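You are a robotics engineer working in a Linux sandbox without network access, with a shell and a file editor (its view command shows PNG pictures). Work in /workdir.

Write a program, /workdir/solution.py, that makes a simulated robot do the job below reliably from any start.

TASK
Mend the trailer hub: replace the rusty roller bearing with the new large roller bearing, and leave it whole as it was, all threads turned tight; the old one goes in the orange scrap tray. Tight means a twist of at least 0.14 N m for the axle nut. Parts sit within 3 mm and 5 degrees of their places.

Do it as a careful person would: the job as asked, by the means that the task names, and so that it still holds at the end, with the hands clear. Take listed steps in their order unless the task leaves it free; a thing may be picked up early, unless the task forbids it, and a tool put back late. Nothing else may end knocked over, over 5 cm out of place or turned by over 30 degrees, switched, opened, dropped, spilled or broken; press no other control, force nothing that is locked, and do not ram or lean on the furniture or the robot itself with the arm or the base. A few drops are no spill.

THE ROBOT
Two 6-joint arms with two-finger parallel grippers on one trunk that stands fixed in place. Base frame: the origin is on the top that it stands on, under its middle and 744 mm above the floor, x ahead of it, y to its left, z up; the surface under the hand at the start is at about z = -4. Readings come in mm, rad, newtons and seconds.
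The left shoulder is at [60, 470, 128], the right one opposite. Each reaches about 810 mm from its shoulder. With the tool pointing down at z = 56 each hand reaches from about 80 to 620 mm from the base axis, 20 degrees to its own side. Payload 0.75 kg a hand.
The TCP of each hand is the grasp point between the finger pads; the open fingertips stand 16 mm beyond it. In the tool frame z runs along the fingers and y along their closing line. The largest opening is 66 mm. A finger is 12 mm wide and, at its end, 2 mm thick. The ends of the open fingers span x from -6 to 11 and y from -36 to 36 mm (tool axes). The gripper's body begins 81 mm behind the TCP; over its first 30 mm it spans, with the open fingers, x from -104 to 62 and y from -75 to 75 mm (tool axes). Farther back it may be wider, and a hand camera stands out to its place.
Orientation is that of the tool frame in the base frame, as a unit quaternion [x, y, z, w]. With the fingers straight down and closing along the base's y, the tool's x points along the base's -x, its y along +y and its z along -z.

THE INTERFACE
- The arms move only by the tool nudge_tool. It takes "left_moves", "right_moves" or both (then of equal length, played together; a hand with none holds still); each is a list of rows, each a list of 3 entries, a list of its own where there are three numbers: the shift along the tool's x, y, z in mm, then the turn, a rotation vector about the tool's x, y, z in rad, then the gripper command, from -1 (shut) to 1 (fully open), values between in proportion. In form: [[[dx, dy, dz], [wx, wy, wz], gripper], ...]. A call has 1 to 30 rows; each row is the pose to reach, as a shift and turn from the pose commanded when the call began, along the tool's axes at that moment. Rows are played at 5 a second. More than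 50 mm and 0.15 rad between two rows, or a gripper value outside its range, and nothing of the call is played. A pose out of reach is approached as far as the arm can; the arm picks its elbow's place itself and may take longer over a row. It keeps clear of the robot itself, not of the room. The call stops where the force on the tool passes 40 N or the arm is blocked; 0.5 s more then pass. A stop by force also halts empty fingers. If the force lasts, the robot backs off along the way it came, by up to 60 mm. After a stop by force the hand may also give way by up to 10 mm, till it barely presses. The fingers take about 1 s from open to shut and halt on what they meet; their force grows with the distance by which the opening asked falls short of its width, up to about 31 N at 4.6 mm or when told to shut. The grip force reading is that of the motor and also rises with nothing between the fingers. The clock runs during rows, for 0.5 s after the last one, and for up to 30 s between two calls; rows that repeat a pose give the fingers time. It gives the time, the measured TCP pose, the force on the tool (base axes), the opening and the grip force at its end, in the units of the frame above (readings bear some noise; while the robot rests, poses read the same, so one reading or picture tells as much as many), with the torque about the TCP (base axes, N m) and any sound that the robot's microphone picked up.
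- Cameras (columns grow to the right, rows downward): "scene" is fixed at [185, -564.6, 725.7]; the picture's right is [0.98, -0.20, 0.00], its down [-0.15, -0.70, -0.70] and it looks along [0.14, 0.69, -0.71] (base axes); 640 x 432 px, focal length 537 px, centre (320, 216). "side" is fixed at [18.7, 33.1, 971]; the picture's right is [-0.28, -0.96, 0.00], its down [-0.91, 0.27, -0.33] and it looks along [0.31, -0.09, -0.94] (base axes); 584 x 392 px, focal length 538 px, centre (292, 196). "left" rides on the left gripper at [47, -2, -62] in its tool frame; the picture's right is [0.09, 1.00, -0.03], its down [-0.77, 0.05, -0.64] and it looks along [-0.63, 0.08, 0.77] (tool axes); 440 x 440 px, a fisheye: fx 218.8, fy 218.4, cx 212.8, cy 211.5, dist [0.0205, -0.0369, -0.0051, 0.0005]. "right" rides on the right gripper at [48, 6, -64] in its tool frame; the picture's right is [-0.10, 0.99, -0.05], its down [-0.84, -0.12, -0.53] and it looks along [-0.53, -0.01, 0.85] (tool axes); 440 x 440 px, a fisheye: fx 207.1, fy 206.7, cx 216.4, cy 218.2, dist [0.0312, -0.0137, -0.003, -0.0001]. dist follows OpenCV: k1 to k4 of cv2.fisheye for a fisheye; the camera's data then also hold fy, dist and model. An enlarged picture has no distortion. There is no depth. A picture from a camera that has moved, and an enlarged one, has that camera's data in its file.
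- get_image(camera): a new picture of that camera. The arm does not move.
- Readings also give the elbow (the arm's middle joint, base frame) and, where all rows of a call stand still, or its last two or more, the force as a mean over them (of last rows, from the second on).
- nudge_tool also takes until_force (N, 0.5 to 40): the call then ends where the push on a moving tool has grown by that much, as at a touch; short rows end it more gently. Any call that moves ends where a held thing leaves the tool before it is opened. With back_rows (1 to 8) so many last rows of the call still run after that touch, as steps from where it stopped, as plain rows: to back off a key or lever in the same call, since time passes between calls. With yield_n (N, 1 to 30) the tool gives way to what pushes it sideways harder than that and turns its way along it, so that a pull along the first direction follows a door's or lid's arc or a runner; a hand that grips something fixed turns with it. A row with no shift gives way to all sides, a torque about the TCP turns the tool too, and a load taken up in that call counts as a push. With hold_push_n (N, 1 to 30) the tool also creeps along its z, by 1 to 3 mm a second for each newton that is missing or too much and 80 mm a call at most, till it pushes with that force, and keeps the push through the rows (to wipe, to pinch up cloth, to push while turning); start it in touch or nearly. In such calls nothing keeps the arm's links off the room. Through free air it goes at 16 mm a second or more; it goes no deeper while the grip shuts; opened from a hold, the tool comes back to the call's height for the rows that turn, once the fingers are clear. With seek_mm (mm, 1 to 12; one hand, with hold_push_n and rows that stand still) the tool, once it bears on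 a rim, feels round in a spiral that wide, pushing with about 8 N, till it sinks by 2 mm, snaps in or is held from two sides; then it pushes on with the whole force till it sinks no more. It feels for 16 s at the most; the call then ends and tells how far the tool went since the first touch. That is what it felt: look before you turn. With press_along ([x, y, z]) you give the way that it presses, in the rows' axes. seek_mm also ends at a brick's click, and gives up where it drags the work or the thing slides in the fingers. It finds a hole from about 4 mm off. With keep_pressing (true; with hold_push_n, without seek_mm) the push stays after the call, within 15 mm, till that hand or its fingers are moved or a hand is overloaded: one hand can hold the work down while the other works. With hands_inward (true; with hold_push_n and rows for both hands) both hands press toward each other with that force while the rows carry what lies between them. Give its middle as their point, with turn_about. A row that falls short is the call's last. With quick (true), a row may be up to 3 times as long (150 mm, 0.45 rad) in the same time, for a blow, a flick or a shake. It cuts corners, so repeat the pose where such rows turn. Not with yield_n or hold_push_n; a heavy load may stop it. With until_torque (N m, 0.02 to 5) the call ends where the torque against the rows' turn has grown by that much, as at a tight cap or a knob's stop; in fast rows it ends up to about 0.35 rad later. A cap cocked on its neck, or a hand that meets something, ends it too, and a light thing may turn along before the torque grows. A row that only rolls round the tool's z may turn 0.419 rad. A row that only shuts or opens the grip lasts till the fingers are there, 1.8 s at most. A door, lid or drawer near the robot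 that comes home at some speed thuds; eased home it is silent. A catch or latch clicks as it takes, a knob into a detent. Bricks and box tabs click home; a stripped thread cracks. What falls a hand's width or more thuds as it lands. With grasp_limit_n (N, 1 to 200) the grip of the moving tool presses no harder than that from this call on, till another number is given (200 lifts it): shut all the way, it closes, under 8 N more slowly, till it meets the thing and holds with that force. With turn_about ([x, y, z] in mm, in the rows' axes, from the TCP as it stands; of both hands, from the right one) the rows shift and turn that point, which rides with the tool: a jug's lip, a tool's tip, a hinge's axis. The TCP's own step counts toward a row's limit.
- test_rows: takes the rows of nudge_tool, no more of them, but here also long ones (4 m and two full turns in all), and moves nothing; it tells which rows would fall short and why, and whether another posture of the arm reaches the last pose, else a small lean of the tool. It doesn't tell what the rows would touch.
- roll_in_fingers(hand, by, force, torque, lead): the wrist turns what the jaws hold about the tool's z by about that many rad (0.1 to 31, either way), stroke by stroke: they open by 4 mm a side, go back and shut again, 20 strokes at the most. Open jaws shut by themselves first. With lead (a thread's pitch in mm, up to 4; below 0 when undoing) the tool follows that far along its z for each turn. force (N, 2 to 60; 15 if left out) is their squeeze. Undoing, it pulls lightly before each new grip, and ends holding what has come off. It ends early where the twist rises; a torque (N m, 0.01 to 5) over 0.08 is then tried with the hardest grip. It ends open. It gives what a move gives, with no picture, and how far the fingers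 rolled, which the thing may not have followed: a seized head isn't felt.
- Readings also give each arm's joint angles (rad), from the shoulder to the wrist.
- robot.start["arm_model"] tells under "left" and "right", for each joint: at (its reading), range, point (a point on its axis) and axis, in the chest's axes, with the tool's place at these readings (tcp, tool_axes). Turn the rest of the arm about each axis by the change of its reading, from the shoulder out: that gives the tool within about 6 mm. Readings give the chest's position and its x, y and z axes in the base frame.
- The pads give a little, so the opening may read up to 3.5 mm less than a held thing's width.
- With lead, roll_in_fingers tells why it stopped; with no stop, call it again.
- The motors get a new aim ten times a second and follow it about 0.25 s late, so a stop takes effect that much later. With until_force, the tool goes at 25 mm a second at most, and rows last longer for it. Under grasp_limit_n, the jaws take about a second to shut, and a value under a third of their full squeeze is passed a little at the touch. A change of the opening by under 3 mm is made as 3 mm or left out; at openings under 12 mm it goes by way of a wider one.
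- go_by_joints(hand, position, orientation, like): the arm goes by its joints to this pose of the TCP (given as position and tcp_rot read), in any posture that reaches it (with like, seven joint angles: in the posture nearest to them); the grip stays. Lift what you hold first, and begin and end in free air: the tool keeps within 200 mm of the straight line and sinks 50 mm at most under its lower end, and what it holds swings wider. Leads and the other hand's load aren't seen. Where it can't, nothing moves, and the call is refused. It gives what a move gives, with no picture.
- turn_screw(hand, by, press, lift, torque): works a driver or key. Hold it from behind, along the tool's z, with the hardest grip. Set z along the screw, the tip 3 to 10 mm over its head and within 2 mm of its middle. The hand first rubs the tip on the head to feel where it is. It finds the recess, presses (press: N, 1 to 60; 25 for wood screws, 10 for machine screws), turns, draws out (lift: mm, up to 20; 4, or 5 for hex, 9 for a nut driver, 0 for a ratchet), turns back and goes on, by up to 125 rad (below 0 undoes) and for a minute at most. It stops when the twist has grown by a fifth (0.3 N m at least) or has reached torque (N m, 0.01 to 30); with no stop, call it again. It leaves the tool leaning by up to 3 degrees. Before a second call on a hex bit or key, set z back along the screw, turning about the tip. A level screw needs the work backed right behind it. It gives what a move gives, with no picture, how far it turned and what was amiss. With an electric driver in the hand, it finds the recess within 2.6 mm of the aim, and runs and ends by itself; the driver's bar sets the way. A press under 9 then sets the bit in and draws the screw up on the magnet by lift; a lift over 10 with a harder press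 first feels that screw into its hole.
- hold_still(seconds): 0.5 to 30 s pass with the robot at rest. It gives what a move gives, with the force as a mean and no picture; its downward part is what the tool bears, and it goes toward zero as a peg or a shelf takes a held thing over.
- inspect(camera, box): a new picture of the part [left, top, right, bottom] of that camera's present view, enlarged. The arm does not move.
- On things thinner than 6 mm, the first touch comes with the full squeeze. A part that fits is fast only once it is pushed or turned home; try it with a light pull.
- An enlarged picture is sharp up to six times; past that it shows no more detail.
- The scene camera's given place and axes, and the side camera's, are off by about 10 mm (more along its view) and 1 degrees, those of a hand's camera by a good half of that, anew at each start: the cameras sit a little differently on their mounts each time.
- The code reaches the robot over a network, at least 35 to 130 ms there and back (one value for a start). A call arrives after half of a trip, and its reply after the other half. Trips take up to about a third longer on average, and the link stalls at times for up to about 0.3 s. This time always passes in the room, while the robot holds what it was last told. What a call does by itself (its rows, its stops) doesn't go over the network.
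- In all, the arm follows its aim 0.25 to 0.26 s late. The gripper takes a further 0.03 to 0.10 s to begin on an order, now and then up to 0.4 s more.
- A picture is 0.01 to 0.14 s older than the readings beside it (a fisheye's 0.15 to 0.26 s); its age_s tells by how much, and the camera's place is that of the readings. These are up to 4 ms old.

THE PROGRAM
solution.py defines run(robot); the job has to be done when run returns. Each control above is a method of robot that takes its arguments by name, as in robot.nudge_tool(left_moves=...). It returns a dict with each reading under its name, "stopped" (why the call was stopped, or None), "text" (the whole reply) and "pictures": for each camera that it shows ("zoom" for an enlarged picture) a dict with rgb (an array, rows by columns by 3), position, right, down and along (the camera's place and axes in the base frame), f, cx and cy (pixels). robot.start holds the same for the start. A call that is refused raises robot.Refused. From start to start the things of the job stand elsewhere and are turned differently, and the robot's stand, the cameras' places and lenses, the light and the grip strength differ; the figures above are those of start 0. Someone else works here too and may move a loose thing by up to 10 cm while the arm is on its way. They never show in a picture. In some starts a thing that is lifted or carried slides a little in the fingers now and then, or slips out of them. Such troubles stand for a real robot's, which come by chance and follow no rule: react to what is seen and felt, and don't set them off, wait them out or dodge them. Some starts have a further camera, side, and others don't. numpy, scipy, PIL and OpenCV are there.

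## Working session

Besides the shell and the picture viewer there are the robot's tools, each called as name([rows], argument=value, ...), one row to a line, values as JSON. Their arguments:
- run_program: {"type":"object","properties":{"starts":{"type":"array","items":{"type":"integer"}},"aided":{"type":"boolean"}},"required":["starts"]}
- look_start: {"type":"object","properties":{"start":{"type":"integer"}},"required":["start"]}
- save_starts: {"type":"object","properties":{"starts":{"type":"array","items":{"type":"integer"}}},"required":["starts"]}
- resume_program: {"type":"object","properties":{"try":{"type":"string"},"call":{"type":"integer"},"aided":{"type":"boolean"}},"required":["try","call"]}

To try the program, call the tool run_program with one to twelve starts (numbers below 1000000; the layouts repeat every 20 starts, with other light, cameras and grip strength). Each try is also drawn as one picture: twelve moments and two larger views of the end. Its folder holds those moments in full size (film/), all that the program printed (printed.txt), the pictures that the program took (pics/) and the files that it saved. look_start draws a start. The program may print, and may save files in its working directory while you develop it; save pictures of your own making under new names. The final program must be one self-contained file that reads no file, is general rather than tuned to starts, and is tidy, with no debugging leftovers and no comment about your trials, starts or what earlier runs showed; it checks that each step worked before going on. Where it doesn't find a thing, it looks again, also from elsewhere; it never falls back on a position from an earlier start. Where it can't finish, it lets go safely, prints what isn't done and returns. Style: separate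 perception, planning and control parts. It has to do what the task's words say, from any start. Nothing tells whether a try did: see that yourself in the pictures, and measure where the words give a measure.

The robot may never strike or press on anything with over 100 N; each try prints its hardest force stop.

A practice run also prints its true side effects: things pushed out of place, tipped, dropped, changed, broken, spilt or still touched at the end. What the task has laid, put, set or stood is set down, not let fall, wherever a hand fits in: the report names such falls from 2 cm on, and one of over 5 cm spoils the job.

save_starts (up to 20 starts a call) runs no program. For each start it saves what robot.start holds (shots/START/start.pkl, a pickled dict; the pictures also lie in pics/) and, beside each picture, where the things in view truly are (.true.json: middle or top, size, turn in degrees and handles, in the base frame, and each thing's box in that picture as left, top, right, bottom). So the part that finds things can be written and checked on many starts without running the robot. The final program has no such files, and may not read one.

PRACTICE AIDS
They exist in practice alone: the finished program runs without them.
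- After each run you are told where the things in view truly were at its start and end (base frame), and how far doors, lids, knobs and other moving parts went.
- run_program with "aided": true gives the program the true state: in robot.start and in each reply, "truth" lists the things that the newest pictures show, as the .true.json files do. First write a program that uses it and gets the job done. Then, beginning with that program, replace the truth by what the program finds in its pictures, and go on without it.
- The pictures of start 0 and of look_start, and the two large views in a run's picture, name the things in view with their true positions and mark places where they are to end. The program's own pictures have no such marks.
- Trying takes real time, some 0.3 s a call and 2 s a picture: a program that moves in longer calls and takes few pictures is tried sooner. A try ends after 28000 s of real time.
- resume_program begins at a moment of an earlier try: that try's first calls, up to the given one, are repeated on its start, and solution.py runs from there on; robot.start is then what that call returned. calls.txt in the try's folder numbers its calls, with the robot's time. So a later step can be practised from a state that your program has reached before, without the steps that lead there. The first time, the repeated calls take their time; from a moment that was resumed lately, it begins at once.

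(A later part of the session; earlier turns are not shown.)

```bash
cd /workdir && cat src/50_control.py src/10_geometry.py
```

```text
# =============================================================================
# Control: the arms
# =============================================================================


STIFFNESS = np.array([43, 350, 250, 78, 37, 10.4])  # of the joints, in N m per rad
SHOULDER_PACE = 0.05  # the shoulder's longest step in a row; under a load it is slower


class Arm:
    """What is known of one arm: its readings, its errors and what it was last told."""

    def __init__(self, hand, start):
        self.hand = hand
        self.chain = Chain(start["arm_model"][hand], np.array(start["chest position"]))
        self.given_mount = self.chain.tool.inverse() @ View(start["pictures"][hand]).pose
        self.offsets, self.mount, self.shift = np.zeros(6), self.given_mount, np.zeros(3)
        self.gains = np.ones(3)
        self.learnt_leads = np.zeros((2, 6))
        self.load = 0.0
        self.read(start)
        self.asked_opening = self.opening
        self.forget_aim()

    def forget_aim(self):
        """At the start and after a stop, the arm's aim is only known to lie near its readings."""
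        self.aim, self.aim_known = self.q.copy(), False

    def read(self, reply):
        name = self.hand + "_"
        q = np.array(reply[name + "joint angles"])[self.chain.joints]
        tool, jacobian = self.chain.forward(q)
        axes = Rotation.from_quat(reply[name + "tcp_rot"]).as_matrix()
        miss = np.r_[reply[name + "position"] - tool.p, turn_of(axes @ tool.R.T)]
        trust = np.repeat([0.004, 0.8], 3)
        self.q = q + np.linalg.lstsq(np.vstack([trust[:, None] * jacobian, np.eye(6)]),
                                     np.r_[trust * miss, np.zeros(6)], rcond=None)[0]
        self.opening = reply[name + "gripper_width"]
        self.force = np.array(reply[name + "wrist_force"])
        self.torque = np.array(reply[name + "torque"])

    def pose_at(self, q):
        return self.chain.forward(q + self.offsets)[0].shifted(self.shift)

    @property
    def pose(self):
        """Where the tool truly is."""
        return self.pose_at(self.q)

    def joints_for(self, pose, near=None, elbow=0.29):
        """The readings at which the tool truly has this pose; None if it is out of reach."""
        q = self.chain.solve(pose.shifted(-self.shift), (self.q if near is None else near) + self.offsets)
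        if q is None:
            return None
        q -= self.offsets
        low, high = self.chain.limits.T
        return q if q[2] > elbow and np.all((q > low + 0.03) & (q < high - 0.03)) else None

    def bearing_to(self, point):
        x, y = (np.asarray(point)[:2] - self.chain.shoulder[:2])
        return np.arctan2(y, x)

    def yaw(self, pose):
        """How far a tool pose is turned from facing away from the shoulder."""
        return wrapped(pose.heading - self.bearing_to(pose.p))

    def reaches(self, pose, elbow=0.7):
        """Whether the arm can take this pose without being stretched out or meeting its own foot."""
        if abs(self.yaw(pose)) > 2.75 or level_distance(pose.p, self.chain.shoulder) < 150:
            return False
        side = SIDE[self.hand]
        usual = np.array([-side * self.bearing_to(pose.p), 0.4, 1.3, 0.0, 1.4, side * self.yaw(pose)])
        return self.joints_for(pose, usual, elbow) is not None

    def within_reach(self, pose):
        """The pose, with the wrist drawn toward the shoulder as far as is needed to reach it."""
        across = np.cross(unit((pose.p - self.chain.shoulder) * [1, 1, 0]), UP)
        for lean in np.arange(0, 0.9, 0.03):
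            leaning = pose.turned(across * lean, pose.apply(PAD))
            if self.reaches(leaning, 0.36):
                return leaning
        raise Failure(f"the {self.hand} hand cannot reach {np.round(pose.p)}")

    def lift_per_newton(self, q):
        """The change of the joints' aims that makes the tool bear upward with one newton."""
        return self.chain.forward(q + self.offsets)[1][2] / 1000 / STIFFNESS

    def leads(self, q):
        """How far each joint's aim must lead it against friction and weight (back, forth)."""
        reach = np.linalg.norm((self.chain.forward(q)[0].p - self.chain.shoulder)[:2])
        usual = [[-2.5, -0.085 * reach, -13, -2, -3, -2], [2.5, 4 - 0.02 * reach, 0, 2, 3, 2]]
        return np.array(usual) / 1000 + np.outer([2.3, 0.8], self.load * self.lift_per_newton(q)) + self.learnt_leads

    def aims_along(self, path):
        """Joint aims that take the sticking joints along a path, and each joint's last way."""
        aims, aim, q, ways = [], self.aim.copy(), self.q.copy(), np.full(6, -1)
        for wanted in path:
            moving = np.abs(wanted - q) > 0.0007
            ways[moving] = (wanted > q)[moving]
            q[moving] = wanted[moving]
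            aim = np.where(moving, wanted + self.leads(wanted)[ways, np.arange(6)], aim)
            aims.append(aim)
        return aims, ways

    def learn_leads(self, ways, before):
        change = self.aim - self.q - self.leads(self.q)
        for joint, way in enumerate(ways):
            if way >= 0 and abs(self.q[joint] - before[joint]) > 0.004:
                self.learnt_leads[way, joint] += 0.3 * change[way, joint]
                self.learnt_leads[1 - way, joint] += 0.15 * change[way, joint]

    def in_short_steps(self, aims):
        """The aims, with more put between those that lie too far apart for one row."""
        steps = [self.aim]
        for aim in aims:
            move = self.chain.forward(steps[-1])[0].inverse() @ self.chain.forward(aim)[0]
            count = int(max(np.linalg.norm(move.p) / 45, np.linalg.norm(turn_of(move.R)) / 0.146)) + 1
            steps += list(np.linspace(steps[-1], aim, count + 1)[1:])
        return steps[1:]

    def rows(self, aims):
        origin = self.chain.forward(self.aim)[0].inverse()
        steps = [origin @ self.chain.forward(aim)[0] for aim in aims]
        grip = float(np.clip(2 * self.asked_opening / FULL_OPENING - 1, -1, 1))
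        return [[step.p.tolist(), turn_of(step.R).tolist(), grip] for step in steps]

    def _turn_between(self, begin, goal):
        """The turn about the vertical, the way round that the wrist can go, and the tip that remains."""
        spin = self.yaw(goal) - self.yaw(begin) + self.bearing_to(goal.p) - self.bearing_to(begin.p)
        return spin * UP, turn_of(turn(-spin * UP) @ goal.R @ begin.R.T)

    def poses_between(self, begin, goal, parts):
        """Poses that take the fingertips straight from one pose to another."""
        spin, tip = self._turn_between(begin, goal)
        for part in parts:
            R = turn(part * spin) @ turn(part * tip) @ begin.R
            yield Pose((1 - part) * begin.apply(PAD) + part * goal.apply(PAD) - R @ PAD, R)

    def straight_path(self, goal, pace, turning_pace):
        """Joint angles that take the fingertips straight to the goal, easing in and out."""
        begin = self.pose
        spin, tip = np.linalg.norm(self._turn_between(begin, goal), axis=1)
        length = max(np.linalg.norm(goal.apply(PAD) - begin.apply(PAD)) / pace, np.hypot(spin, 1.4 * tip) / turning_pace)
        steps = np.ones(int(np.ceil(length + 1e-6)))
        if length > 0.5:
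            steps = np.r_[0.5, steps[1:], 0.5, 0.2]
        path = [self.q]
        for pose in self.poses_between(begin, goal, np.cumsum(steps) / steps.sum()):
            q = self.joints_for(pose, path[-1], min(0.2, self.q[2] - 0.02))
            q = self.joints_for(self.within_reach(pose), path[-1]) if q is None else q
            if q is None:
                raise Failure(f"the {self.hand} hand finds no way to {np.round(goal.p)}")
            rows = int(abs(q[1] - path[-1][1]) * (1 + self.load / 2) / SHOULDER_PACE) + 1
            path += list(np.linspace(path[-1], q, rows + 1)[1:])
        return path[1:]


class Rig:
    """Moves the arms and takes pictures, all in true (calibrated) poses."""

    def __init__(self, robot):
        self.robot = robot
        self.arms = {hand: Arm(hand, robot.start) for hand in HANDS}
        self.lenses = {hand: View(robot.start["pictures"][hand]) for hand in HANDS}
        self.at_rest = True
        self.zoom_gains = np.ones(3)  # enlarged pictures have a colour cast of their own
        self.clip_sounds = []        # a clip pops as it lets go, and snaps as it takes

    def call(self, name, **arguments):
        try:
            reply = getattr(self.robot, name)(**arguments)
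        except self.robot.Refused as refusal:
            raise Failure(f"{name} was refused: {refusal}") from refusal
        if "left_position" in reply:
            for arm in self.arms.values():
                arm.read(reply)
        self.clip_sounds += re.findall("pop|snap", str(reply.get("heard")))
        return reply

    def play(self, aims, **options):
        """Send joint aims ({arm: [aim, ...]}) as rows. Gives why it stopped, or None."""
        aims = {arm: arm.in_short_steps(own) for arm, own in aims.items()}
        count = max(map(len, aims.values()))
        for first in range(0, count, 30):
            rows = range(first, min(first + 30, count))
            chunk = {arm: [own[min(k, len(own) - 1)] for k in rows] for arm, own in aims.items()}
            moves = {arm.hand + "_moves": arm.rows(own) for arm, own in chunk.items()}
            reply = self.call("nudge_tool", **moves, **options)
            stopped = reply["stopped"] or ("a row fell short" if "out of reach" in reply["text"] else None)
            self.at_rest = False
            for arm, own in chunk.items():
                arm.aim = own[-1]
            if stopped:
                for arm in chunk:
                    arm.forget_aim()
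                return stopped
        return None

    def glide(self, goals, pace=30.0, free=True, turning_pace=0.135, **options):
        """Move tools ({arm: pose}) straight. `free` tells that they touch nothing at the end."""
        plans = {arm: arm.aims_along(arm.straight_path(goal, pace, turning_pace)) for arm, goal in goals.items()}
        before = {arm: arm.q for arm in goals}
        stopped = self.play({arm: aims for arm, (aims, _) in plans.items()}, **options)
        if free and not stopped:
            for arm, (_, ways) in plans.items():
                arm.learn_leads(ways, before[arm])
        return stopped

    def trim(self, arm, place, point=PAD, within=0.6, height=1.0, tries=10):
        """Edge a point of the tool to a place by the three joints that take the finest steps."""
        for _ in range(tries):
            tool = arm.pose
            miss = place - tool.apply(point)
            if np.linalg.norm(miss[:2]) < within and abs(miss[2]) < height:
                return True
            jacobian = arm.chain.forward(arm.q + arm.offsets)[1]
            rates = jacobian[:3] + np.cross(jacobian[3:].T, tool.R @ point).T
            step = np.zeros(6)
            if abs(miss[2]) < height:
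                step[[0, 4]] = np.linalg.solve(rates[:2, [0, 4]], miss[:2])
            else:
                step[[0, 2, 4]] = np.linalg.solve(rates[:, [0, 2, 4]], miss)
            step *= np.abs(step) * np.linalg.norm(rates, axis=0) > within / 2
            step *= min(0.7, 0.03 / (np.abs(step).max() + 1e-9))
            leads = arm.leads(arm.q)
            taut = arm.q + leads.mean(0) + 0.25 * np.sign(step) * np.ptp(leads, axis=0)
            aim = np.where((taut - arm.aim) * step > 0, taut, arm.aim) + step
            if self.play({arm: [aim]}):
                break
        return False

    def restate_aim(self, arm):
        """Tell the arm in free air to stay, so that its aim is exactly known again."""
        aim = arm.q + (arm.leads(arm.q) - arm.learnt_leads).mean(0)
        pose = arm.chain.forward(aim)[0]
        self.call("go_by_joints", hand=arm.hand, position=pose.p.tolist(),
                  orientation=Rotation.from_matrix(pose.R).as_quat().tolist(),
                  like=np.insert(aim, 2, 0.0).tolist())
        arm.aim, arm.aim_known, self.at_rest = aim, True, False

    def bear(self, arm, force):
        """Pull the tool up (or, below zero, press it down) with about this force where it stands."""
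        aim = arm.q + arm.leads(arm.q).mean(0) + force * arm.lift_per_newton(arm.q)
        return self.play({arm: list(np.linspace(arm.aim, aim, 3)[1:])})

    def set_fingers(self, arm, opening, **options):
        arm.asked_opening = min(opening, FULL_OPENING)
        self.play({arm: [arm.aim] * 2}, **options)

    def look(self, arm, around=None):
        """A hand camera's picture with its true pose; an enlarged one if points to show are given."""
        if not self.at_rest:
            self.call("hold_still", seconds=0.6)
            self.at_rest = True
        box = None if around is None else self.lenses[arm.hand].box_around(around, arm.pose @ arm.mount)
        if box is None:
            view = View(self.call("get_image", camera=arm.hand)["pictures"][arm.hand])
        else:
            view = View(self.call("inspect", camera=arm.hand, box=box)["pictures"]["zoom"])
        correction = arm.pose @ arm.chain.forward(arm.q)[0].inverse()
        view.tool = correction @ view.pose @ arm.given_mount.inverse()
        view.pose, view.opening = view.tool @ arm.mount, arm.opening
        view.gains = arm.gains if box is None else self.zoom_gains
        return view


# Poses of the right hand for the calibration (the left takes them mirrored, one later):
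# x, distance from the middle, z, heading, lean and sway in degrees.
SURVEY = [(300, 110, 200, 0, 0, 0), (300, 260, 250, 60, 20, 0), (200, 110, 215, 0, 28, 0),
          (250, 250, 200, -55, 0, 0), (300, 120, 200, -25, -18, 0), (330, 260, 200, 100, 0, 0),
          (260, 110, 210, 30, 0, 18), (200, 250, 210, 10, 12, -20), (270, 120, 205, -50, 8, 12),
          (340, 260, 200, 45, -16, 0), (310, 120, 205, 55, 22, 0), (290, 250, 215, -10, 5, 22)]


def calibrate(rig):
    """Look at the room from many poses and work out where the hands truly are."""
    arms = list(rig.arms.values())
    calibration = Calibration({arm.hand: arm.given_mount for arm in arms})
    for arm in arms:
        rig.restate_aim(arm)
    for k in range(len(SURVEY)):
        goals = {}
        for arm in arms:
            side = SIDE[arm.hand]
            x, y, z, *angles = SURVEY[(k + (side > 0)) % len(SURVEY)]
            goals[arm] = Pose([x, side * y, z], tool_axes(*np.radians(angles) * [-side, 1, -side]))
        rig.glide(goals)
        for arm in arms:
            view = rig.look(arm)
            calibration.add(Shot(arm.hand, view, arm.chain, arm.chain.solve(view.tool, arm.q)))
    calibration.solve()
    for arm in arms:
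        arm.offsets, arm.mount, arm.shift = calibration.result(arm.hand)
        arm.gains = white_balance([shot.view for shot in calibration.shots if shot.hand == arm.hand])
    for shot in calibration.shots:
        arm = rig.arms[shot.hand]
        shot.view.tool = arm.pose_at(shot.q)
        shot.view.pose, shot.view.gains = shot.view.tool @ arm.mount, arm.gains
    return calibration


"""Replace the rusty bearing of a trailer hub with two arms and their hand cameras.

The arms first calibrate themselves on the room. Then the dust cap, the axle nut and the
hub (with the small bearing and the washer riding on it) come off and are set aside, the
rusty bearing goes to the scrap tray, and everything goes back on over the new bearing.
Lengths are in mm, angles in rad, forces in N and torques in N m.
"""

import collections
import contextlib
import functools
import itertools
import re
from dataclasses import dataclass, field

import cv2
import numpy as np
from scipy.spatial import KDTree
from scipy.spatial.transform import Rotation

# =============================================================================
# Geometry and kinematics
# =============================================================================

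UP = np.array([0.0, 0.0, 1.0])
HANDS = ("left", "right")
SIDE = {"left": 1.0, "right": -1.0}
FULL_OPENING = 66.0
FINGERTIP = 16.4  # how far the fingertips stand beyond the TCP
PAD_MIDDLE = 3.4  # where the fingertips' middle lies along the tool's x
PAD = np.array([PAD_MIDDLE, 0.0, FINGERTIP])


class Failure(Exception):
    """Something did not go as it should."""


def unit(v):
    v = np.asarray(v, float)
    return v / (np.linalg.norm(v, axis=-1, keepdims=True) + 1e-12)


def turn(rotation_vector):
    return Rotation.from_rotvec(rotation_vector).as_matrix()


def turn_of(matrix):
    return Rotation.from_matrix(matrix).as_rotvec()


def turn_onto(a, b):
    """The shortest rotation that takes direction a to direction b."""
    normal = np.cross(a, b)
    return turn(unit(normal) * np.arctan2(np.linalg.norm(normal), np.dot(a, b)))


def angle_between(a, b):
    return float(np.arctan2(np.linalg.norm(np.cross(a, b)), np.dot(a, b)))


def wrapped(angle, period=2 * np.pi):
    return (angle + period / 2) % period - period / 2


@dataclass
class Pose:
    p: np.ndarray
    R: np.ndarray = field(default_factory=lambda: np.eye(3))

    def __post_init__(self):
        self.p = np.array(self.p, float)

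    def __matmul__(self, other):
        return Pose(self.p + self.R @ other.p, self.R @ other.R)

    def inverse(self):
        return Pose(-self.R.T @ self.p, self.R.T)

    def apply(self, points):
        return np.asarray(points, float) @ self.R.T + self.p

    def shifted(self, by):
        return Pose(self.p + by, self.R)

    def at_height(self, z):
        return Pose([self.p[0], self.p[1], z], self.R)

    def turned(self, rotation_vector, about):
        R = turn(rotation_vector)
        return Pose(about + R @ (self.p - about), R @ self.R)

    @property
    def axis(self):
        return self.R[:, 2]

    @property
    def heading(self):
        """Its turn about the vertical, taken from the y axis (a tool's closing line)."""
        return np.arctan2(-self.R[0, 1], self.R[1, 1])

    @property
    def tilt(self):
        return angle_between(self.axis, UP)


def tool_axes(heading, lean=0.0, sway=0.0):
    """Fingers down, the camera facing `heading`; `lean` swings the fingertips that way."""
    return turn(heading * UP) @ turn([sway, 0, 0]) @ turn([0, -lean, 0]) @ np.diag([-1.0, 1.0, -1.0])


def tool_at(point, heading, lean=0.0):
    """The tool's pose with the middle of its fingertips at the point."""
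    R = tool_axes(heading, lean)
    return Pose(point - R @ PAD, R)


def finger_wedges(opening):
    """Each finger as a wedge: the points p of the tool's frame with normals @ p < reaches."""
    for side in (-1, 1):
        normals = np.array([[0, -side, 0], [0, 0, 1], [0, side, 0.36], [1, 0, 0.28], [-1, 0, 0.22]])
        yield normals, normals @ (PAD + [0, side * opening / 2, 0]) + [0, 0, 2, 5.2, 5.2]


def ring(radius, z, angles=np.linspace(0, 2 * np.pi, 24, endpoint=False)):
    angles = np.asarray(angles, float)
    return np.column_stack([radius * np.cos(angles), radius * np.sin(angles), np.full(len(angles), z)])


def lattice(reach, step):
    """Shifts that fill a box with these half sizes."""
    lines = [np.arange(-np.ceil(r / step), np.ceil(r / step) + 1) * step for r in reach]
    return np.stack(np.meshgrid(*lines), -1).reshape(-1, 3)


def level_distance(a, b):
    return np.linalg.norm(np.asarray(a)[..., :2] - np.asarray(b)[..., :2], axis=-1)


def nearest_rotation(matrix):
    u, _, vt = np.linalg.svd(matrix)
    return u @ vt


class Chain:
    """The six turning joints of one arm, as the robot's own model gives them."""

    def __init__(self, model, chest):
        self.joints = [j for j, (low, high) in enumerate(model["range"]) if high > low]
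        self.reference = np.array(model["at"])[self.joints]
        self.limits = np.array(model["range"])[self.joints]
        self.points = np.array(model["point"])[self.joints] + chest
        self.axes = unit(np.array(model["axis"])[self.joints])
        self.tool = Pose(np.array(model["tcp"]) + chest,
                         nearest_rotation(np.array(model["tool_axes"]).T))
        self.shoulder = self.points[1]

    def forward(self, q):
        """The tool's pose and the Jacobian at these joint angles."""
        link, points, axes = Pose(np.zeros(3)), [], []
        turns = turn(self.axes * (q - self.reference)[:, None])
        for point, axis, R in zip(self.points, self.axes, turns):
            points.append(link.apply(point))
            axes.append(link.R @ axis)
            link = link @ Pose(point - R @ point, R)
        tool = link @ self.tool
        return tool, np.vstack([np.cross(axes, tool.p - np.array(points)).T, np.array(axes).T])

    def solve(self, goal, q):
        """Joint angles near q that give the pose, or None if it is out of reach."""
        q = np.array(q, float)
        for _ in range(40):
            tool, jacobian = self.forward(q)
            miss = np.r_[goal.p - tool.p, turn_of(goal.R @ tool.R.T)]
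            if np.abs(miss[:3]).max() < 1e-3 and np.abs(miss[3:]).max() < 1e-5:
                return q
            step = np.linalg.lstsq(jacobian, miss, rcond=None)[0]
            q += step * min(1.0, 0.4 / np.abs(step).max())
        return None


def gauss_newton(residual, x, rounds, step=1e-3):
    """Minimise the squares of residual(x); gives x and its covariance."""
    x = np.array(x, float)
    for _ in range(rounds):
        r = residual(x)
        jacobian = np.array([(residual(x + step * e) - r) / step for e in np.eye(len(x))]).T
        covariance = np.linalg.inv(jacobian.T @ jacobian + 1e-9 * np.eye(len(x)))
        x -= covariance @ jacobian.T @ r
    return x, covariance
```

```bash
cd /workdir && cat src/30_shapes.py; cat build.py exp_full.py exp_drop.py sum.sh seg.sh
```

```text
# =============================================================================
# Perception: fitting the outlines of turned parts to pictures
# =============================================================================


class Shape:
    """A turned part. Its outline lists (radius, height, marks) once round the section.

    The mark "o" tells that this corner shows as a circle. Of the face from it to the next
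    corner, "|" tells that it shows against the background, "*" that it has the part's paint.
    """

    GRID = 8      # cells per mm of the section's raster
    PERIOD = 0.0  # the turn after which it looks the same again; zero if it is round

    def __init__(self, paint, outline):
        self.paint, self.outline = paint, outline
        self.corners = np.array([corner[:2] for corner in outline], float)
        self.radius, self.height = self.corners.max(0)
        section = np.zeros((int(self.height * self.GRID) + 8, int(self.radius * self.GRID) + 4), np.uint8)
        cv2.fillPoly(section, [np.round(self.corners * self.GRID + [0, 4]).astype(np.int32)], 1)
        self.section = cv2.erode(section, np.ones((5, 5), np.uint8)) > 0
        rings, painted = [], []
        for a, b, (_, _, marks) in zip(self.corners, np.roll(self.corners, -1, 0), outline):
            count = int(np.linalg.norm(b - a) / 5) + 1
            for r, z in a + (np.arange(count)[:, None] + 0.5) / count * (b - a):
                rings.append(ring(r, z))
                painted.append("*" in marks)
        self.skin, self.painted = np.vstack(rings), np.repeat(painted, len(rings[0]))

    def upside_down(self):
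        return Shape(self.paint, [(r, self.height - z, marks) for r, z, marks in self.outline])

    def contains(self, points):
        rows, columns = self.section.shape
        row = np.clip(np.round(points[..., 2] * self.GRID) + 4, 0, rows - 1)
        column = np.minimum(np.round(np.hypot(points[..., 0], points[..., 1]) * self.GRID), columns - 1)
        return self.section[row.astype(int), column.astype(int)]

    def edges(self, eye):
        """Points on the edges that may show from the eye, and the edges' directions."""
        points, directions = [np.zeros((0, 3))], [np.zeros((0, 3))]
        for k, (r, z, marks) in enumerate(self.outline):
            if "o" in marks:
                angles = np.linspace(0, 2 * np.pi, 60, endpoint=False)
                points.append(ring(r, z, angles))
                directions.append(ring(1, 0, angles + np.pi / 2))
            if "|" in marks:
                r2, z2 = self.corners[(k + 1) % len(self.corners)]
                grazing = (r + (r2 - r) * (eye[2] - z) / (z2 - z)) / max(np.hypot(*eye[:2]), 1e-6)
                for side in (-1, 1) if abs(grazing) < 0.95 else ():
                    angle = np.arctan2(eye[1], eye[0]) + side * np.arccos(grazing)
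                    a, b = ring(r, z, [angle]), ring(r2, z2, [angle])
                    points.append(a + np.linspace(0.15, 0.85, 6)[:, None] * (b - a))
                    directions.append(np.repeat(unit(b - a), 6, axis=0))
        return np.vstack(points), np.vstack(directions)


class NutShape(Shape):
    """A turned part with six flats; a corner lies on its x axis."""

    PERIOD = np.pi / 3

    def __init__(self, paint, outline):
        super().__init__(paint, outline)
        self.skin[:, :2] /= np.maximum(self._beyond_flats(self.skin), 1)[:, None]

    def _beyond_flats(self, points):
        normals = ring(1, 0, np.radians([30, 90, 150]))
        return np.abs(points @ normals.T).max(-1) / (self.radius * np.cos(np.pi / 6))

    def contains(self, points):
        return super().contains(points) & (self._beyond_flats(points) < 0.97)

    def edges(self, eye):
        low, high = (ring(self.radius, z, np.arange(6) * self.PERIOD) for z in (0.5, self.height - 0.5))
        a, b = np.vstack([low, high, low]), np.vstack([np.roll(low, 1, 0), np.roll(high, 1, 0), high])
        points, directions = super().edges(eye)
        return (np.vstack([points] + [a + part * (b - a) for part in np.linspace(0.15, 0.85, 7)]),
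                np.vstack([directions] + [unit(b - a)] * 7))


class HubShape(Shape):
    """A turned part with four wheel studs, one of them on its x axis."""

    PERIOD = np.pi / 2
    STUD_CIRCLE, STUD_RADIUS, STUD_TOP = 40.9, 3.6, 35.0

    def __init__(self, paint, outline):
        super().__init__(paint, outline)
        middles = ring(self.STUD_CIRCLE, 0, np.arange(4) * self.PERIOD)
        self.stud_tops = np.vstack([ring(self.STUD_RADIUS, self.STUD_TOP) + middle for middle in middles])
        self.skin = np.vstack([self.skin, self.stud_tops])
        self.painted = np.zeros(len(self.skin), bool)

    def edges(self, eye):
        points, directions = super().edges(eye)
        return np.vstack([points, self.stud_tops]), np.vstack([directions] + [np.cross(UP, ring(1, 0))] * 4)


@dataclass
class Body:
    """A shape at a pose (that of the middle of its foot) and at the size of this start."""
    shape: Shape
    pose: Pose
    scale: float

    def place(self, points):
        return self.pose.apply(np.asarray(points, float) * self.scale)

    def own(self, points):
        return self.pose.inverse().apply(points) / self.scale

    def at(self, pose):
        return Body(self.shape, pose, self.scale)

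    def shifted(self, by):
        return self.at(self.pose.shifted(by))

    def standing(self, foot):
        return self.at(Pose(foot, turn(self.pose.heading * UP)))

    def turned(self, rotation_vector, about=None):
        return self.at(self.pose.turned(rotation_vector, self.middle if about is None else about))

    @property
    def middle(self):
        return self.place(UP * self.shape.height / 2)

    @property
    def radius(self):
        return self.shape.radius * self.scale

    @property
    def skin(self):
        return self.place(self.shape.skin)

    def hull(self, margin):
        """Points all round it, about so far off."""
        outward = self.skin[::2] - self.middle
        return self.middle + outward + margin * unit(outward)

    def heights(self):
        """The z of its lowest and of its highest point."""
        r, z = self.shape.corners.T * self.scale
        along, across = self.pose.p[2] + z * self.pose.axis[2], r * np.sin(self.pose.tilt)
        return (along - across).min(), (along + across).max()


def in_sight(view, points, bodies):
    """Which points are in the picture and hidden by none of the bodies or fingers."""
    seen = view.shows(points) & ~behind_fingers(view, points, 1.5)
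    steps = np.r_[np.arange(0.5, 8, 0.5), np.arange(8, 150, 2.0)]
    to_eye = view.pose.p - points
    distance = np.linalg.norm(to_eye, axis=1)
    way = points[:, None] + unit(to_eye)[:, None] * np.minimum(steps, distance[:, None])[..., None]
    for body in bodies:
        seen &= ~body.shape.contains(body.own(way)).any(1)
    return seen


def visible_edges(view, body, others):
    """The body's edge points that the view shows (own axes), and their normals in the picture."""
    points, directions = body.shape.edges(body.own(view.pose.p))
    seen = in_sight(view, body.place(points), [body, *others])
    points, directions = points[seen], directions[seen]
    along = unit(view.project(body.place(points + 0.1 * directions)) - view.project(body.place(points)))
    return points, along[:, ::-1] * [1, -1]


def slopes(view, blur):
    """The picture's colour gradients: three channels across, then three down."""
    image = cv2.GaussianBlur(16 * np.sqrt(view.rgb.astype(np.float32) + 8), (0, 0), blur)
    gain = blur / 3.2
    return [cv2.Sobel(image, cv2.CV_32F, *order, scale=gain) for order in ((1, 0), (0, 1))]


def edge_strength(gradients, pixels, normals):
    """How strongly the picture changes across the edges, less what it does along them."""
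    gx, gy = (sample(g, pixels) for g in gradients)
    nx, ny = normals[..., :1].astype(np.float32), normals[..., 1:].astype(np.float32)
    across = np.linalg.norm(gx * nx + gy * ny, axis=-1)
    along = np.linalg.norm(gx * ny - gy * nx, axis=-1)
    return across, np.maximum(across - 2 * along, 0)


def nearest_edges(gradients, pixels, normals, span):
    """The offset along each normal to the likeliest edge, and how sure that edge is (0 to 1)."""
    offsets = np.arange(-np.ceil(span) - 1, np.ceil(span) + 2)
    across, clean = edge_strength(gradients, pixels[:, None] + offsets[:, None] * normals[:, None],
                                  normals[:, None])
    before, here, after = across[:, :-2], across[:, 1:-1], across[:, 2:]
    sureness = ((here >= before) & (here > after)) * clean[:, 1:-1] ** 2 / (clean[:, 1:-1] ** 2 + 50)
    fine = offsets[1:-1] + np.clip(0.5 * (before - after) / np.minimum(before - 2 * here + after, -1e-6), -1, 1)
    pick = np.arange(len(pixels)), (sureness * np.exp(-(fine / span) ** 2)).argmax(1)
    return fine[pick], sureness[pick]


def fit_bodies(views, build, doubt, others=()):
    """Find the x for which the edges of the bodies build(x) lie on those of the pictures.

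    `doubt` tells how far each entry of x may lie from zero. Gives the bodies, and the
    share of their edge points that the pictures bear out.
    """
    x, doubt = np.zeros(len(doubt)), np.array(doubt, float)
    for reach in (2.5, 1.8, 1.2, 0.8, 0.5, 0.5):
        bodies, found, support = build(x), [], []
        for view, (k, body) in itertools.product(views, enumerate(bodies)):
            points, normals = visible_edges(view, body, [*bodies[:k], *bodies[k + 1:], *others])
            if len(points):
                pixels = view.project(body.place(points))
                span = max(2.0, reach * view.pixels_per_mm(body.middle))
                offsets, sureness = nearest_edges(slopes(view, 1.2), pixels, normals, span)
                weights = np.sqrt(sureness / (1 + (2 * offsets / span) ** 2)) / (1.5 * span)
                found.append((view, k, points, normals, pixels + offsets[:, None] * normals, weights))
                support += list(sureness)

        def residual(y):
            moved = build(y)
            return np.concatenate([y / doubt] + [
                weights * np.sum((view.project(moved[k].place(points)) - goal) * normals, 1)
                for view, k, points, normals, goal, weights in found])

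        x = gauss_newton(residual, x, 2)[0]
    return build(x), sum(support) / max(len(support), 40)


def fit_pose(views, body, doubt, others=(), axes=np.eye(3)):
    """Fit a body's pose. `doubt` gives mm along and degrees about the axes."""
    bodies, support = fit_bodies(
        views, lambda x: [body.turned(axes @ np.radians(x[3:])).shifted(axes @ x[:3])], doubt, others)
    return bodies[0], support


def edge_scores(view, body, shifts, blur, others):
    """For trial shifts of the body: how well its edges show (0 to 1)."""
    points, normals = visible_edges(view, body, others)
    gradients = slopes(view, max(1, round(blur * view.pixels_per_mm(body.middle))))
    scores = []
    for some in np.array_split(shifts, len(shifts) // 1500 + 1):
        clean = edge_strength(gradients, view.project(body.place(points) + some[:, None]), normals)[1]
        scores.append((clean / (clean + 15)).sum(1) / max(len(points), 40))
    return np.concatenate(scores)


def paint_scores(view, body, shifts, others):
    """For trial shifts of the body: how much of its paint shows on it, and how much around it.

    Steel has no colour to look for, but a brass part that shows in its stead tells against it.
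    """
    painted = body.skin[body.shape.painted]
    painted = painted[in_sight(view, painted, [body, *others])]
    outward = ring(1, 0) @ turn_onto(UP, unit(view.pose.p - body.middle)).T
    around = body.middle + outward * (((body.skin - body.middle) @ outward.T).max(0) + 4)[:, None]
    steel = body.shape.paint == "steel"
    paint = paint_map(view, "brass" if steel else body.shape.paint)
    on, off = (sample(paint, view.project(points + shifts[:, None])).sum(1) / max(len(points), 8)
               for points in (painted, around))
    return (1 - 8 * on, 1.0) if steel else (on, off)


def best_trials(views, bodies, shifts, blur, others, count=1):
    """Try each of the bodies at each of the shifts; gives the best ones that lie apart."""
    scores = np.zeros((len(bodies), len(shifts)))
    for view, (k, body) in itertools.product(views, enumerate(bodies)):
        on, around = paint_scores(view, body, shifts, others)
        scores[k] += edge_scores(view, body, shifts, blur, others) + 0.4 * (on - around)
    best = []
    while len(best) < count and np.isfinite(scores).any():
        k, j = np.unravel_index(scores.argmax(), scores.shape)
        best.append(bodies[k].shifted(shifts[j]))
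        scores[:, np.linalg.norm(shifts - shifts[j], axis=1) < 6 * blur] = -np.inf
    return best


@dataclass
class Sighting:
    body: Body
    support: float  # the share of its edges that show
    paint: float    # the share of its painted faces that have the paint

    @property
    def sure(self):
        return self.support > 0.42 and self.paint > 0.25

    @property
    def worth(self):
        return self.support + min(self.paint, 0.4)


def locate(views, bodies, shifts, step, doubt, others=(), axes=np.eye(3)):
    """Search for a part among trial poses and shifts that lie `step` apart, then fit it.

    The first of the bodies is the likeliest; another pose has to be clearly better.
    """
    sightings = []
    spin = min(bodies[0].shape.PERIOD / 2, np.radians(3 * doubt[5]))
    for body in [bodies[0], *best_trials(views, bodies, shifts, step / 2, others, 3)]:
        spins = [body.turned(body.pose.axis * angle) for angle in lattice([0, 0, spin], 0.08)[:, 2]]
        body = best_trials(views, spins, lattice([1, 1, 0], 1) * step / 3, 0.7, others)[0]
        body, support = fit_pose(views, body, doubt, others, axes)
        paint = np.mean([paint_scores(view, body, np.zeros((1, 3)), others)[0] for view in views])
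        sightings.append(Sighting(body, support, paint))
    return max(sightings, key=lambda sighting: sighting.worth + 0.03 * (sighting is sightings[0]))


"""build.py final | build.py exp.py [runs/xxx/state_N.pkl]"""
import sys,glob,base64,zlib,re
src=''.join(open(f).read() for f in sorted(glob.glob('src/*.py')))
if sys.argv[1]=='final':
    src=''.join(l for l in src.splitlines(True) if not l.rstrip().endswith('#DBG')).rstrip()+'\n'
else:
    src+='\n'+open('devhooks.py').read()+open(sys.argv[1]).read()
    if len(sys.argv)>2:
        src+=f"\nSTATE_N={re.findall(r'state_(\d+)',sys.argv[2])[0]}\nSTATE={base64.b64encode(zlib.compress(open(sys.argv[2],'rb').read()))!r}\n"
open('solution.py','w').write(src);compile(src,'solution.py','exec');print(len(src),'bytes')
def experiment(robot,job):
    job=job or Job(robot)
    job.finish();print('GAVE UP '+str(job.not_done()) if job.not_done() else 'DONE')
    checkpoint(job,'end');job.leave()
DROPPED=set()
_lift=Hand.lift
def _dev_lift(s):
    key=(s.part.name,bool(s.bench.on_spindle(s.part)))
    if key not in DROPPED:
        DROPPED.add(key)
        h=np.random.default_rng(DEV['n']).uniform(15,32)
        s.arm.load=s.part.weight
        up=h-(s.bench.rise(CAP) if key==('dust cap',True) else 5 if key==('axle nut',True) else 0)
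        s.move(s.arm.pose.shifted(max(up,1)*UP),6.0)
        print('Mishap: INJECT',round(h))
        s.rig.set_fingers(s.arm,s.width+10)
        s.width=100;s.check_hold(True)
    _lift(s)
Hand.lift=_dev_lift
P=${1:-$(ls runs | tail -1 | cut -c1-3)}; for R in $(ls -d runs/$P*); do echo "== $R"; grep -E '^(CHECKPOINT|Mishap|DONE|GAVE|Traceback|[A-Za-z]*Error|Not|The hub)|thud|crack' $R/printed.txt | sed -E 's/CHECKPOINT //; s/take_off/-/; s/put_on/+/; s/(dust|axle) //; s/ bearing//; s/Mishap: (the )?/!/; s/ is not where it was./ gone/; s/ out of the fingers.//; s/stopped in row.*hand\): //; s/^  (\[[0-9]+\]).*(thud|crack).*/\1\2/' | cut -c1-90 | tr '\n' ';' ; echo; done
# seg.sh run from to : log between checkpoints
bash last.sh runs/$1 | awk -v a="CHECKPOINT $2 " -v b="CHECKPOINT $3 " 'index($0,a)==1{f=1} index($0,b)==1{if(f)exit} f' | cut -c1-${4:-175}
```

```bash
cd /workdir && bash sum.sh 057; python3 tools/trace.py 057_start20 "dust cap" | cut -c1-200 | head -40; cat devhooks.py; cat tools/trace.py
```

```text
== runs/057_start20
69 find new;76 - cap;!cap slipped;133 find cap;153 - nut;265 - hub;292 - rusty;!rusty slipped;321 find rusty;330 - rusty;!rusty gone;374 find rusty;395 scrap rusty;427 + new;468 + hub;531 + nut;675 + cap;!something is under the right hand.;702 free_hand cap;718 + cap;!something is under the right hand.;757 free_hand cap;773 + cap;!something is under the right hand.;795 free_hand cap;811 + cap;!something is under the right hand.;835 free_hand cap;851 + cap;!something is under the right hand.;872 free_hand cap;887 + cap;!something is under the right hand.;909 free_hand cap;924 + cap;!something is under the right hand.;947 free_hand cap;GAVE UP ['the cap is not fitted'];962 end;
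== runs/057_start61
69 find new;77 - cap;120 - nut;196 - hub;225 - rusty;259 + new;351 + hub;418 + nut;523 + cap;!cap gone;526 find cap;544 + cap;583 check_tray rusty;DONE;587 end;
== runs/057_start62
69 find new;76 - cap;159 - nut;266 - hub;297 - rusty;[320]thud;!rusty slipped;322 find rusty;345 scrap rusty;385 + new;431 + hub;481 + nut;647 + cap;690 check_tray rusty;DONE;695 end;
== runs/057_start63
69 find new;75 - cap;133 - nut;228 - hub;262 - rusty;326 + new;375 + hub;423 + nut;543 + cap;587 check_tray rusty;DONE;592 end;
== runs/057_start64
69 find new;77 - cap;118 - nut;236 - hub;264 - rusty;298 + new;!new gone;306 find new;325 + new;405 + hub;472 + nut;657 + cap;695 check_tray rusty;DONE;699 end;
== runs/057_start65
69 find new;75 - cap;108 - nut;215 - hub;248 - rusty;315 + new;382 + hub;440 + nut;!right hand was stopped: the force on the tool passed its limit at 40 N (the readings are ;464 free_hand nut;468 + nut;595 + cap;639 check_tray rusty;DONE;644 end;
== runs/057_start66
69 find new;77 - cap;119 - nut;229 - hub;256 - rusty;293 + new;362 + hub;420 + nut;561 + cap;623 check_tray rusty;DONE;627 end;
== runs/057_start67
69 find new;75 - cap;119 - nut;219 - hub;249 - rusty;!rusty slipped;274 find rusty;284 - rusty;346 + new;388 + hub;447 + nut;619 + cap;!cap gone;623 find cap;641 + cap;!cap slipped;683 find cap;700 + cap;709 check_tray rusty;DONE;714 end;
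== runs/057_start68
69 find new;75 - cap;139 - nut;245 - hub;277 - rusty;337 + new;392 + hub;439 + nut;616 + cap;667 check_tray rusty;DONE;672 end;
== runs/057_start69
69 find new;77 - cap;120 - nut;241 - hub;270 - rusty;303 + new;389 + hub;466 + nut;619 + cap;!cap gone;622 find cap;640 + cap;692 check_tray rusty;DONE;696 end;
(last seen 0) [5] [348, -7, 114] y-84 t0 hand [302.6 264.7 244.9]
(last seen 83) [96] [348, -7, 115] y-78 t1 hand [350.9  -2.1 130. ]
(last seen 96) [102] [348, -7, 115] y-78 t0 hand [351.6  -1.  183.9]
(last seen 106) [124] [349, -4, 122] y72 t2 hand [346.9  -4.7 127.5]
(last seen 124) [128] [349, -4, 128] y72 t2 hand [347.1  -4.6 133.7]
(last seen 128) [138] [449, -255, 13] y180 t180 hand [ 331.9 -162.5   99.6]
(last seen 684) [699] [347, -8, 148] y-151 t180 hand [349.7  -3.4 162. ]
(last seen 699) [707] [266, -143, 51] y-151 t176 hand [ 268.5 -136.9   65.2]
(last seen 707) [718] [267, -141, 13] y-151 t180 hand [ 271.  -132.7   63.3]
(last seen 725) [743] [344, -11, 157] y-151 t179 hand [350.3  -0.7 164.1]
(last seen 743) [763] [265, -144, 51] y-100 t178 hand [ 261.8 -132.8   59. ]
(last seen 763) [773] [267, -142, 13] y-100 t180 hand [ 266.1 -125.9   64. ]
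(last seen 780) [792] [347, -7, 157] y-100 t179 hand [349.2  -1.6 164.1]
(last seen 792) [801] [265, -144, 52] y-100 t178 hand [ 268.2 -137.7   60.7]
(last seen 801) [811] [265, -143, 13] y-100 t180 hand [ 270.  -133.2   62.8]
(last seen 818) [831] [346, -8, 157] y-101 t180 hand [348.6  -3.1 163.8]
(last seen 831) [841] [264, -146, 52] y-101 t178 hand [ 266.9 -140.1   59.7]
(last seen 841) [851] [265, -143, 13] y-101 t180 hand [ 268.7 -136.4   60.3]
(last seen 858) [868] [346, -8, 156] y-104 t179 hand [348.4  -2.7 162.9]
(last seen 868) [878] [265, -144, 49] y-104 t177 hand [ 267.9 -138.4   56.2]
(last seen 878) [887] [270, -140, 13] y-106 t180 hand [ 275.3 -127.2   70.8]
(last seen 894) [906] [347, -7, 155] y-105 t179 hand [349.6  -2.  161.7]
(last seen 906) [914] [265, -145, 50] y-105 t177 hand [ 267.5 -138.9   57. ]
(last seen 914) [924] [267, -142, 13] y-106 t180 hand [ 272.9 -130.5   66.9]
(last seen 931) [943] [346, -8, 155] y-106 t179 hand [349.4  -2.  161.8]
(last seen 943) [952] [265, -146, 48] y-106 t177 hand [ 267.8 -139.8   55.1]
(last seen 952) [962] [267, -142, 13] y-106 t180 hand [ 273.  -132.    66.8]
# ---- development only ----
import pickle, base64, zlib, io, traceback, sys, time
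np.set_printoptions(precision=1,suppress=True,linewidth=220)
DEV={'n':0,'views':[],'fits':[],'robot':None,'verbose':True,'truth':{}}
class _P(pickle.Pickler):
    def persistent_id(s,o):
        if o is DEV['robot'] and o is not None: return 'robot'
        if isinstance(o,type) and globals().get(o.__name__) is o and o.__module__==Pose.__module__: return 'class:'+o.__name__
        if isinstance(o,(Part,Shape)):
            for k in 'CAP NUT WASHER SMALL HUB RUSTY NEW'.split():
                if o is globals()[k]: return 'class:'+k
                if o is globals()[k].shape: return 'shape:'+k
            if o is SPINDLE: return 'class:SPINDLE'
class _U(pickle.Unpickler):
    def persistent_load(s,p): return DEV['robot'] if p=='robot' else globals()[p[6:]].shape if p[0]=='s' else globals()[p[6:]]
def dumps(o):
    b=io.BytesIO();_P(b).dump(o);return b.getvalue()
def loads(b): return _U(io.BytesIO(b)).load()
def dump(name,o): open(name,'wb').write(dumps(o))
def resumed(robot):
    DEV['robot']=robot
    if globals().get('STATE'):
        DEV['n']=STATE_N
        return loads(zlib.decompress(base64.b64decode(STATE)))
def checkpoint(o,tag=''):
    dump(f"state_{DEV['n']}.pkl",o);print('CHECKPOINT',DEV['n'],tag)
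_call=Rig.call
def _dev_call(s,name,**kw):
    r=_call(s,name,**kw);DEV['n']+=1;DEV['last']=r
    DEV.setdefault('log',[]).append((DEV['n'],name,kw,{k:v for k,v in r.items() if k!='pictures'},{h:(a.aim.copy(),a.q.copy()) for h,a in s.arms.items()}))
    if name=='hold_still' and r.get('heard'): print(f"  [{DEV['n']}] hold heard",r['heard'])
    if 'left_position' in r and name!='hold_still':
        for h,a in s.arms.items():
            if h+'_moves' in kw or kw.get('hand')==h:
                P=a.pose;extra={k:v for k,v in r.items() if not k.startswith(('left_','right_','chest')) and 'joints allow' not in k and not k.startswith('stopped in') and k not in('text','t','pictures','truth','stops so far') and v is not None}
                if extra.get('stopped'): extra['stopped']=extra['stopped'].split('): ',1)[-1].split(';')[0][:70]
                if (DEV['verbose'] and not DEV.get('trim')) or extra: print(f"  [{DEV['n']}] {r['t']:.0f} {h[0]} {name[:2]}{len(kw.get(h+'_moves',[]))} tip={P.apply(PAD)} ax={np.degrees(P.axis[:2])} y={a.yaw(P):.2f} F={np.round(a.force).astype(int)} Tz={a.torque[2]} w={a.opening}",extra or '')
    return r
Rig.call=_dev_call
TRUE_NAMES={'dust cap':CAP,'axle nut':NUT,'axle washer':WASHER,'small roller bearing':SMALL,'trailer hub':HUB,'rusty roller bearing':RUSTY,'large roller bearing':NEW}
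_look=Rig.look
def _dev_look(s,arm,*a,**k):
    v=_look(s,arm,*a,**k);v.n=DEV['n'];v.truth=DEV['last'].get('truth');v.name=arm.hand;v.k=len(DEV['views']);DEV['views'].append(v)
    if DEV['verbose']: truth(v)
    return v
Rig.look=_dev_look
def truth(v):
    out=[]
    for t in v.truth or []:
        if any(k in t['name'] for k in('fuse','leaflet')) or 'centre' not in t: continue
        line=f"{t['name'].replace(' roller bearing','').split()[-1]} {t.get('centre')[:2]} z{t.get('foot_top_z')} y{t.get('yaw')} t{t.get('tilt')}".replace('.0','').replace(', ',',')
        if DEV['truth'].get(t['name'])!=line: out.append(line)
        DEV['truth'][t['name']]=line
    if out: print('   TRUTH',' | '.join(out))
def shape_name(shape): return next((p.name for p in TRUE_NAMES.values() if p.shape is shape),'spindle')
def told(b): return f"{shape_name(b.shape)} c={b.middle[:2]} z={b.heights()[0]:.1f} h={np.degrees(b.pose.heading):.0f} t={np.degrees(b.pose.tilt):.1f}"
_locate=locate
def locate(views,bodies,*a,**k):
    t=time.time();r=_locate(views,bodies,*a,**k);DEV['fits'].append(([getattr(v,'k',0) for v in views],[r.body],r.support))
    print(f"   SEE#{len(DEV['fits'])-1} {told(r.body)} d={r.body.middle-bodies[0].middle} sup={r.support:.2f} paint={r.paint:.2f} {'' if r.sure else 'UNSURE'} {time.time()-t:.1f}s");return r
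_calibrate=calibrate
def calibrate(rig):
    v=DEV['verbose'];DEV['verbose']=0;c=_calibrate(rig);DEV['verbose']=v;print('calibrated',len(c.pairs));return c
_trim=Rig.trim
def _dev_trim(s,arm,place,point=PAD,*a,**k):
    n=DEV['n'];DEV['trim']=1;r=_trim(s,arm,place,point,*a,**k);DEV['trim']=0
    if DEV['verbose'] and DEV['n']>n: print(f"     trim {DEV['n']-n} miss",arm.pose.apply(point)-place)
    return r
Rig.trim=_dev_trim
_run=globals().get('run')
def run(robot):
    try: experiment(robot,resumed(robot))
    except Exception: traceback.print_exc(file=sys.stdout)
    dump('views.pkl',DEV['views']);dump('log.pkl',DEV.get('log'));dump('fits.pkl',DEV['fits'])
    print('.'*10+'\n'*3200)
exec(open('tools/env.py').read())
import sys
R='runs/'+sys.argv[1];name=sys.argv[2];last=None;lastn=0
for v in load(R+'/views.pkl'):
    for t in v.truth or []:
        if t['name']==name:
            s=f"{t['centre']} y{t['yaw']} t{t['tilt']}".replace('.0','')
            if s!=last: print(f"(last seen {lastn}) [{v.n}] {s} hand {v.tool.p}")
            last=s;lastn=v.n
```

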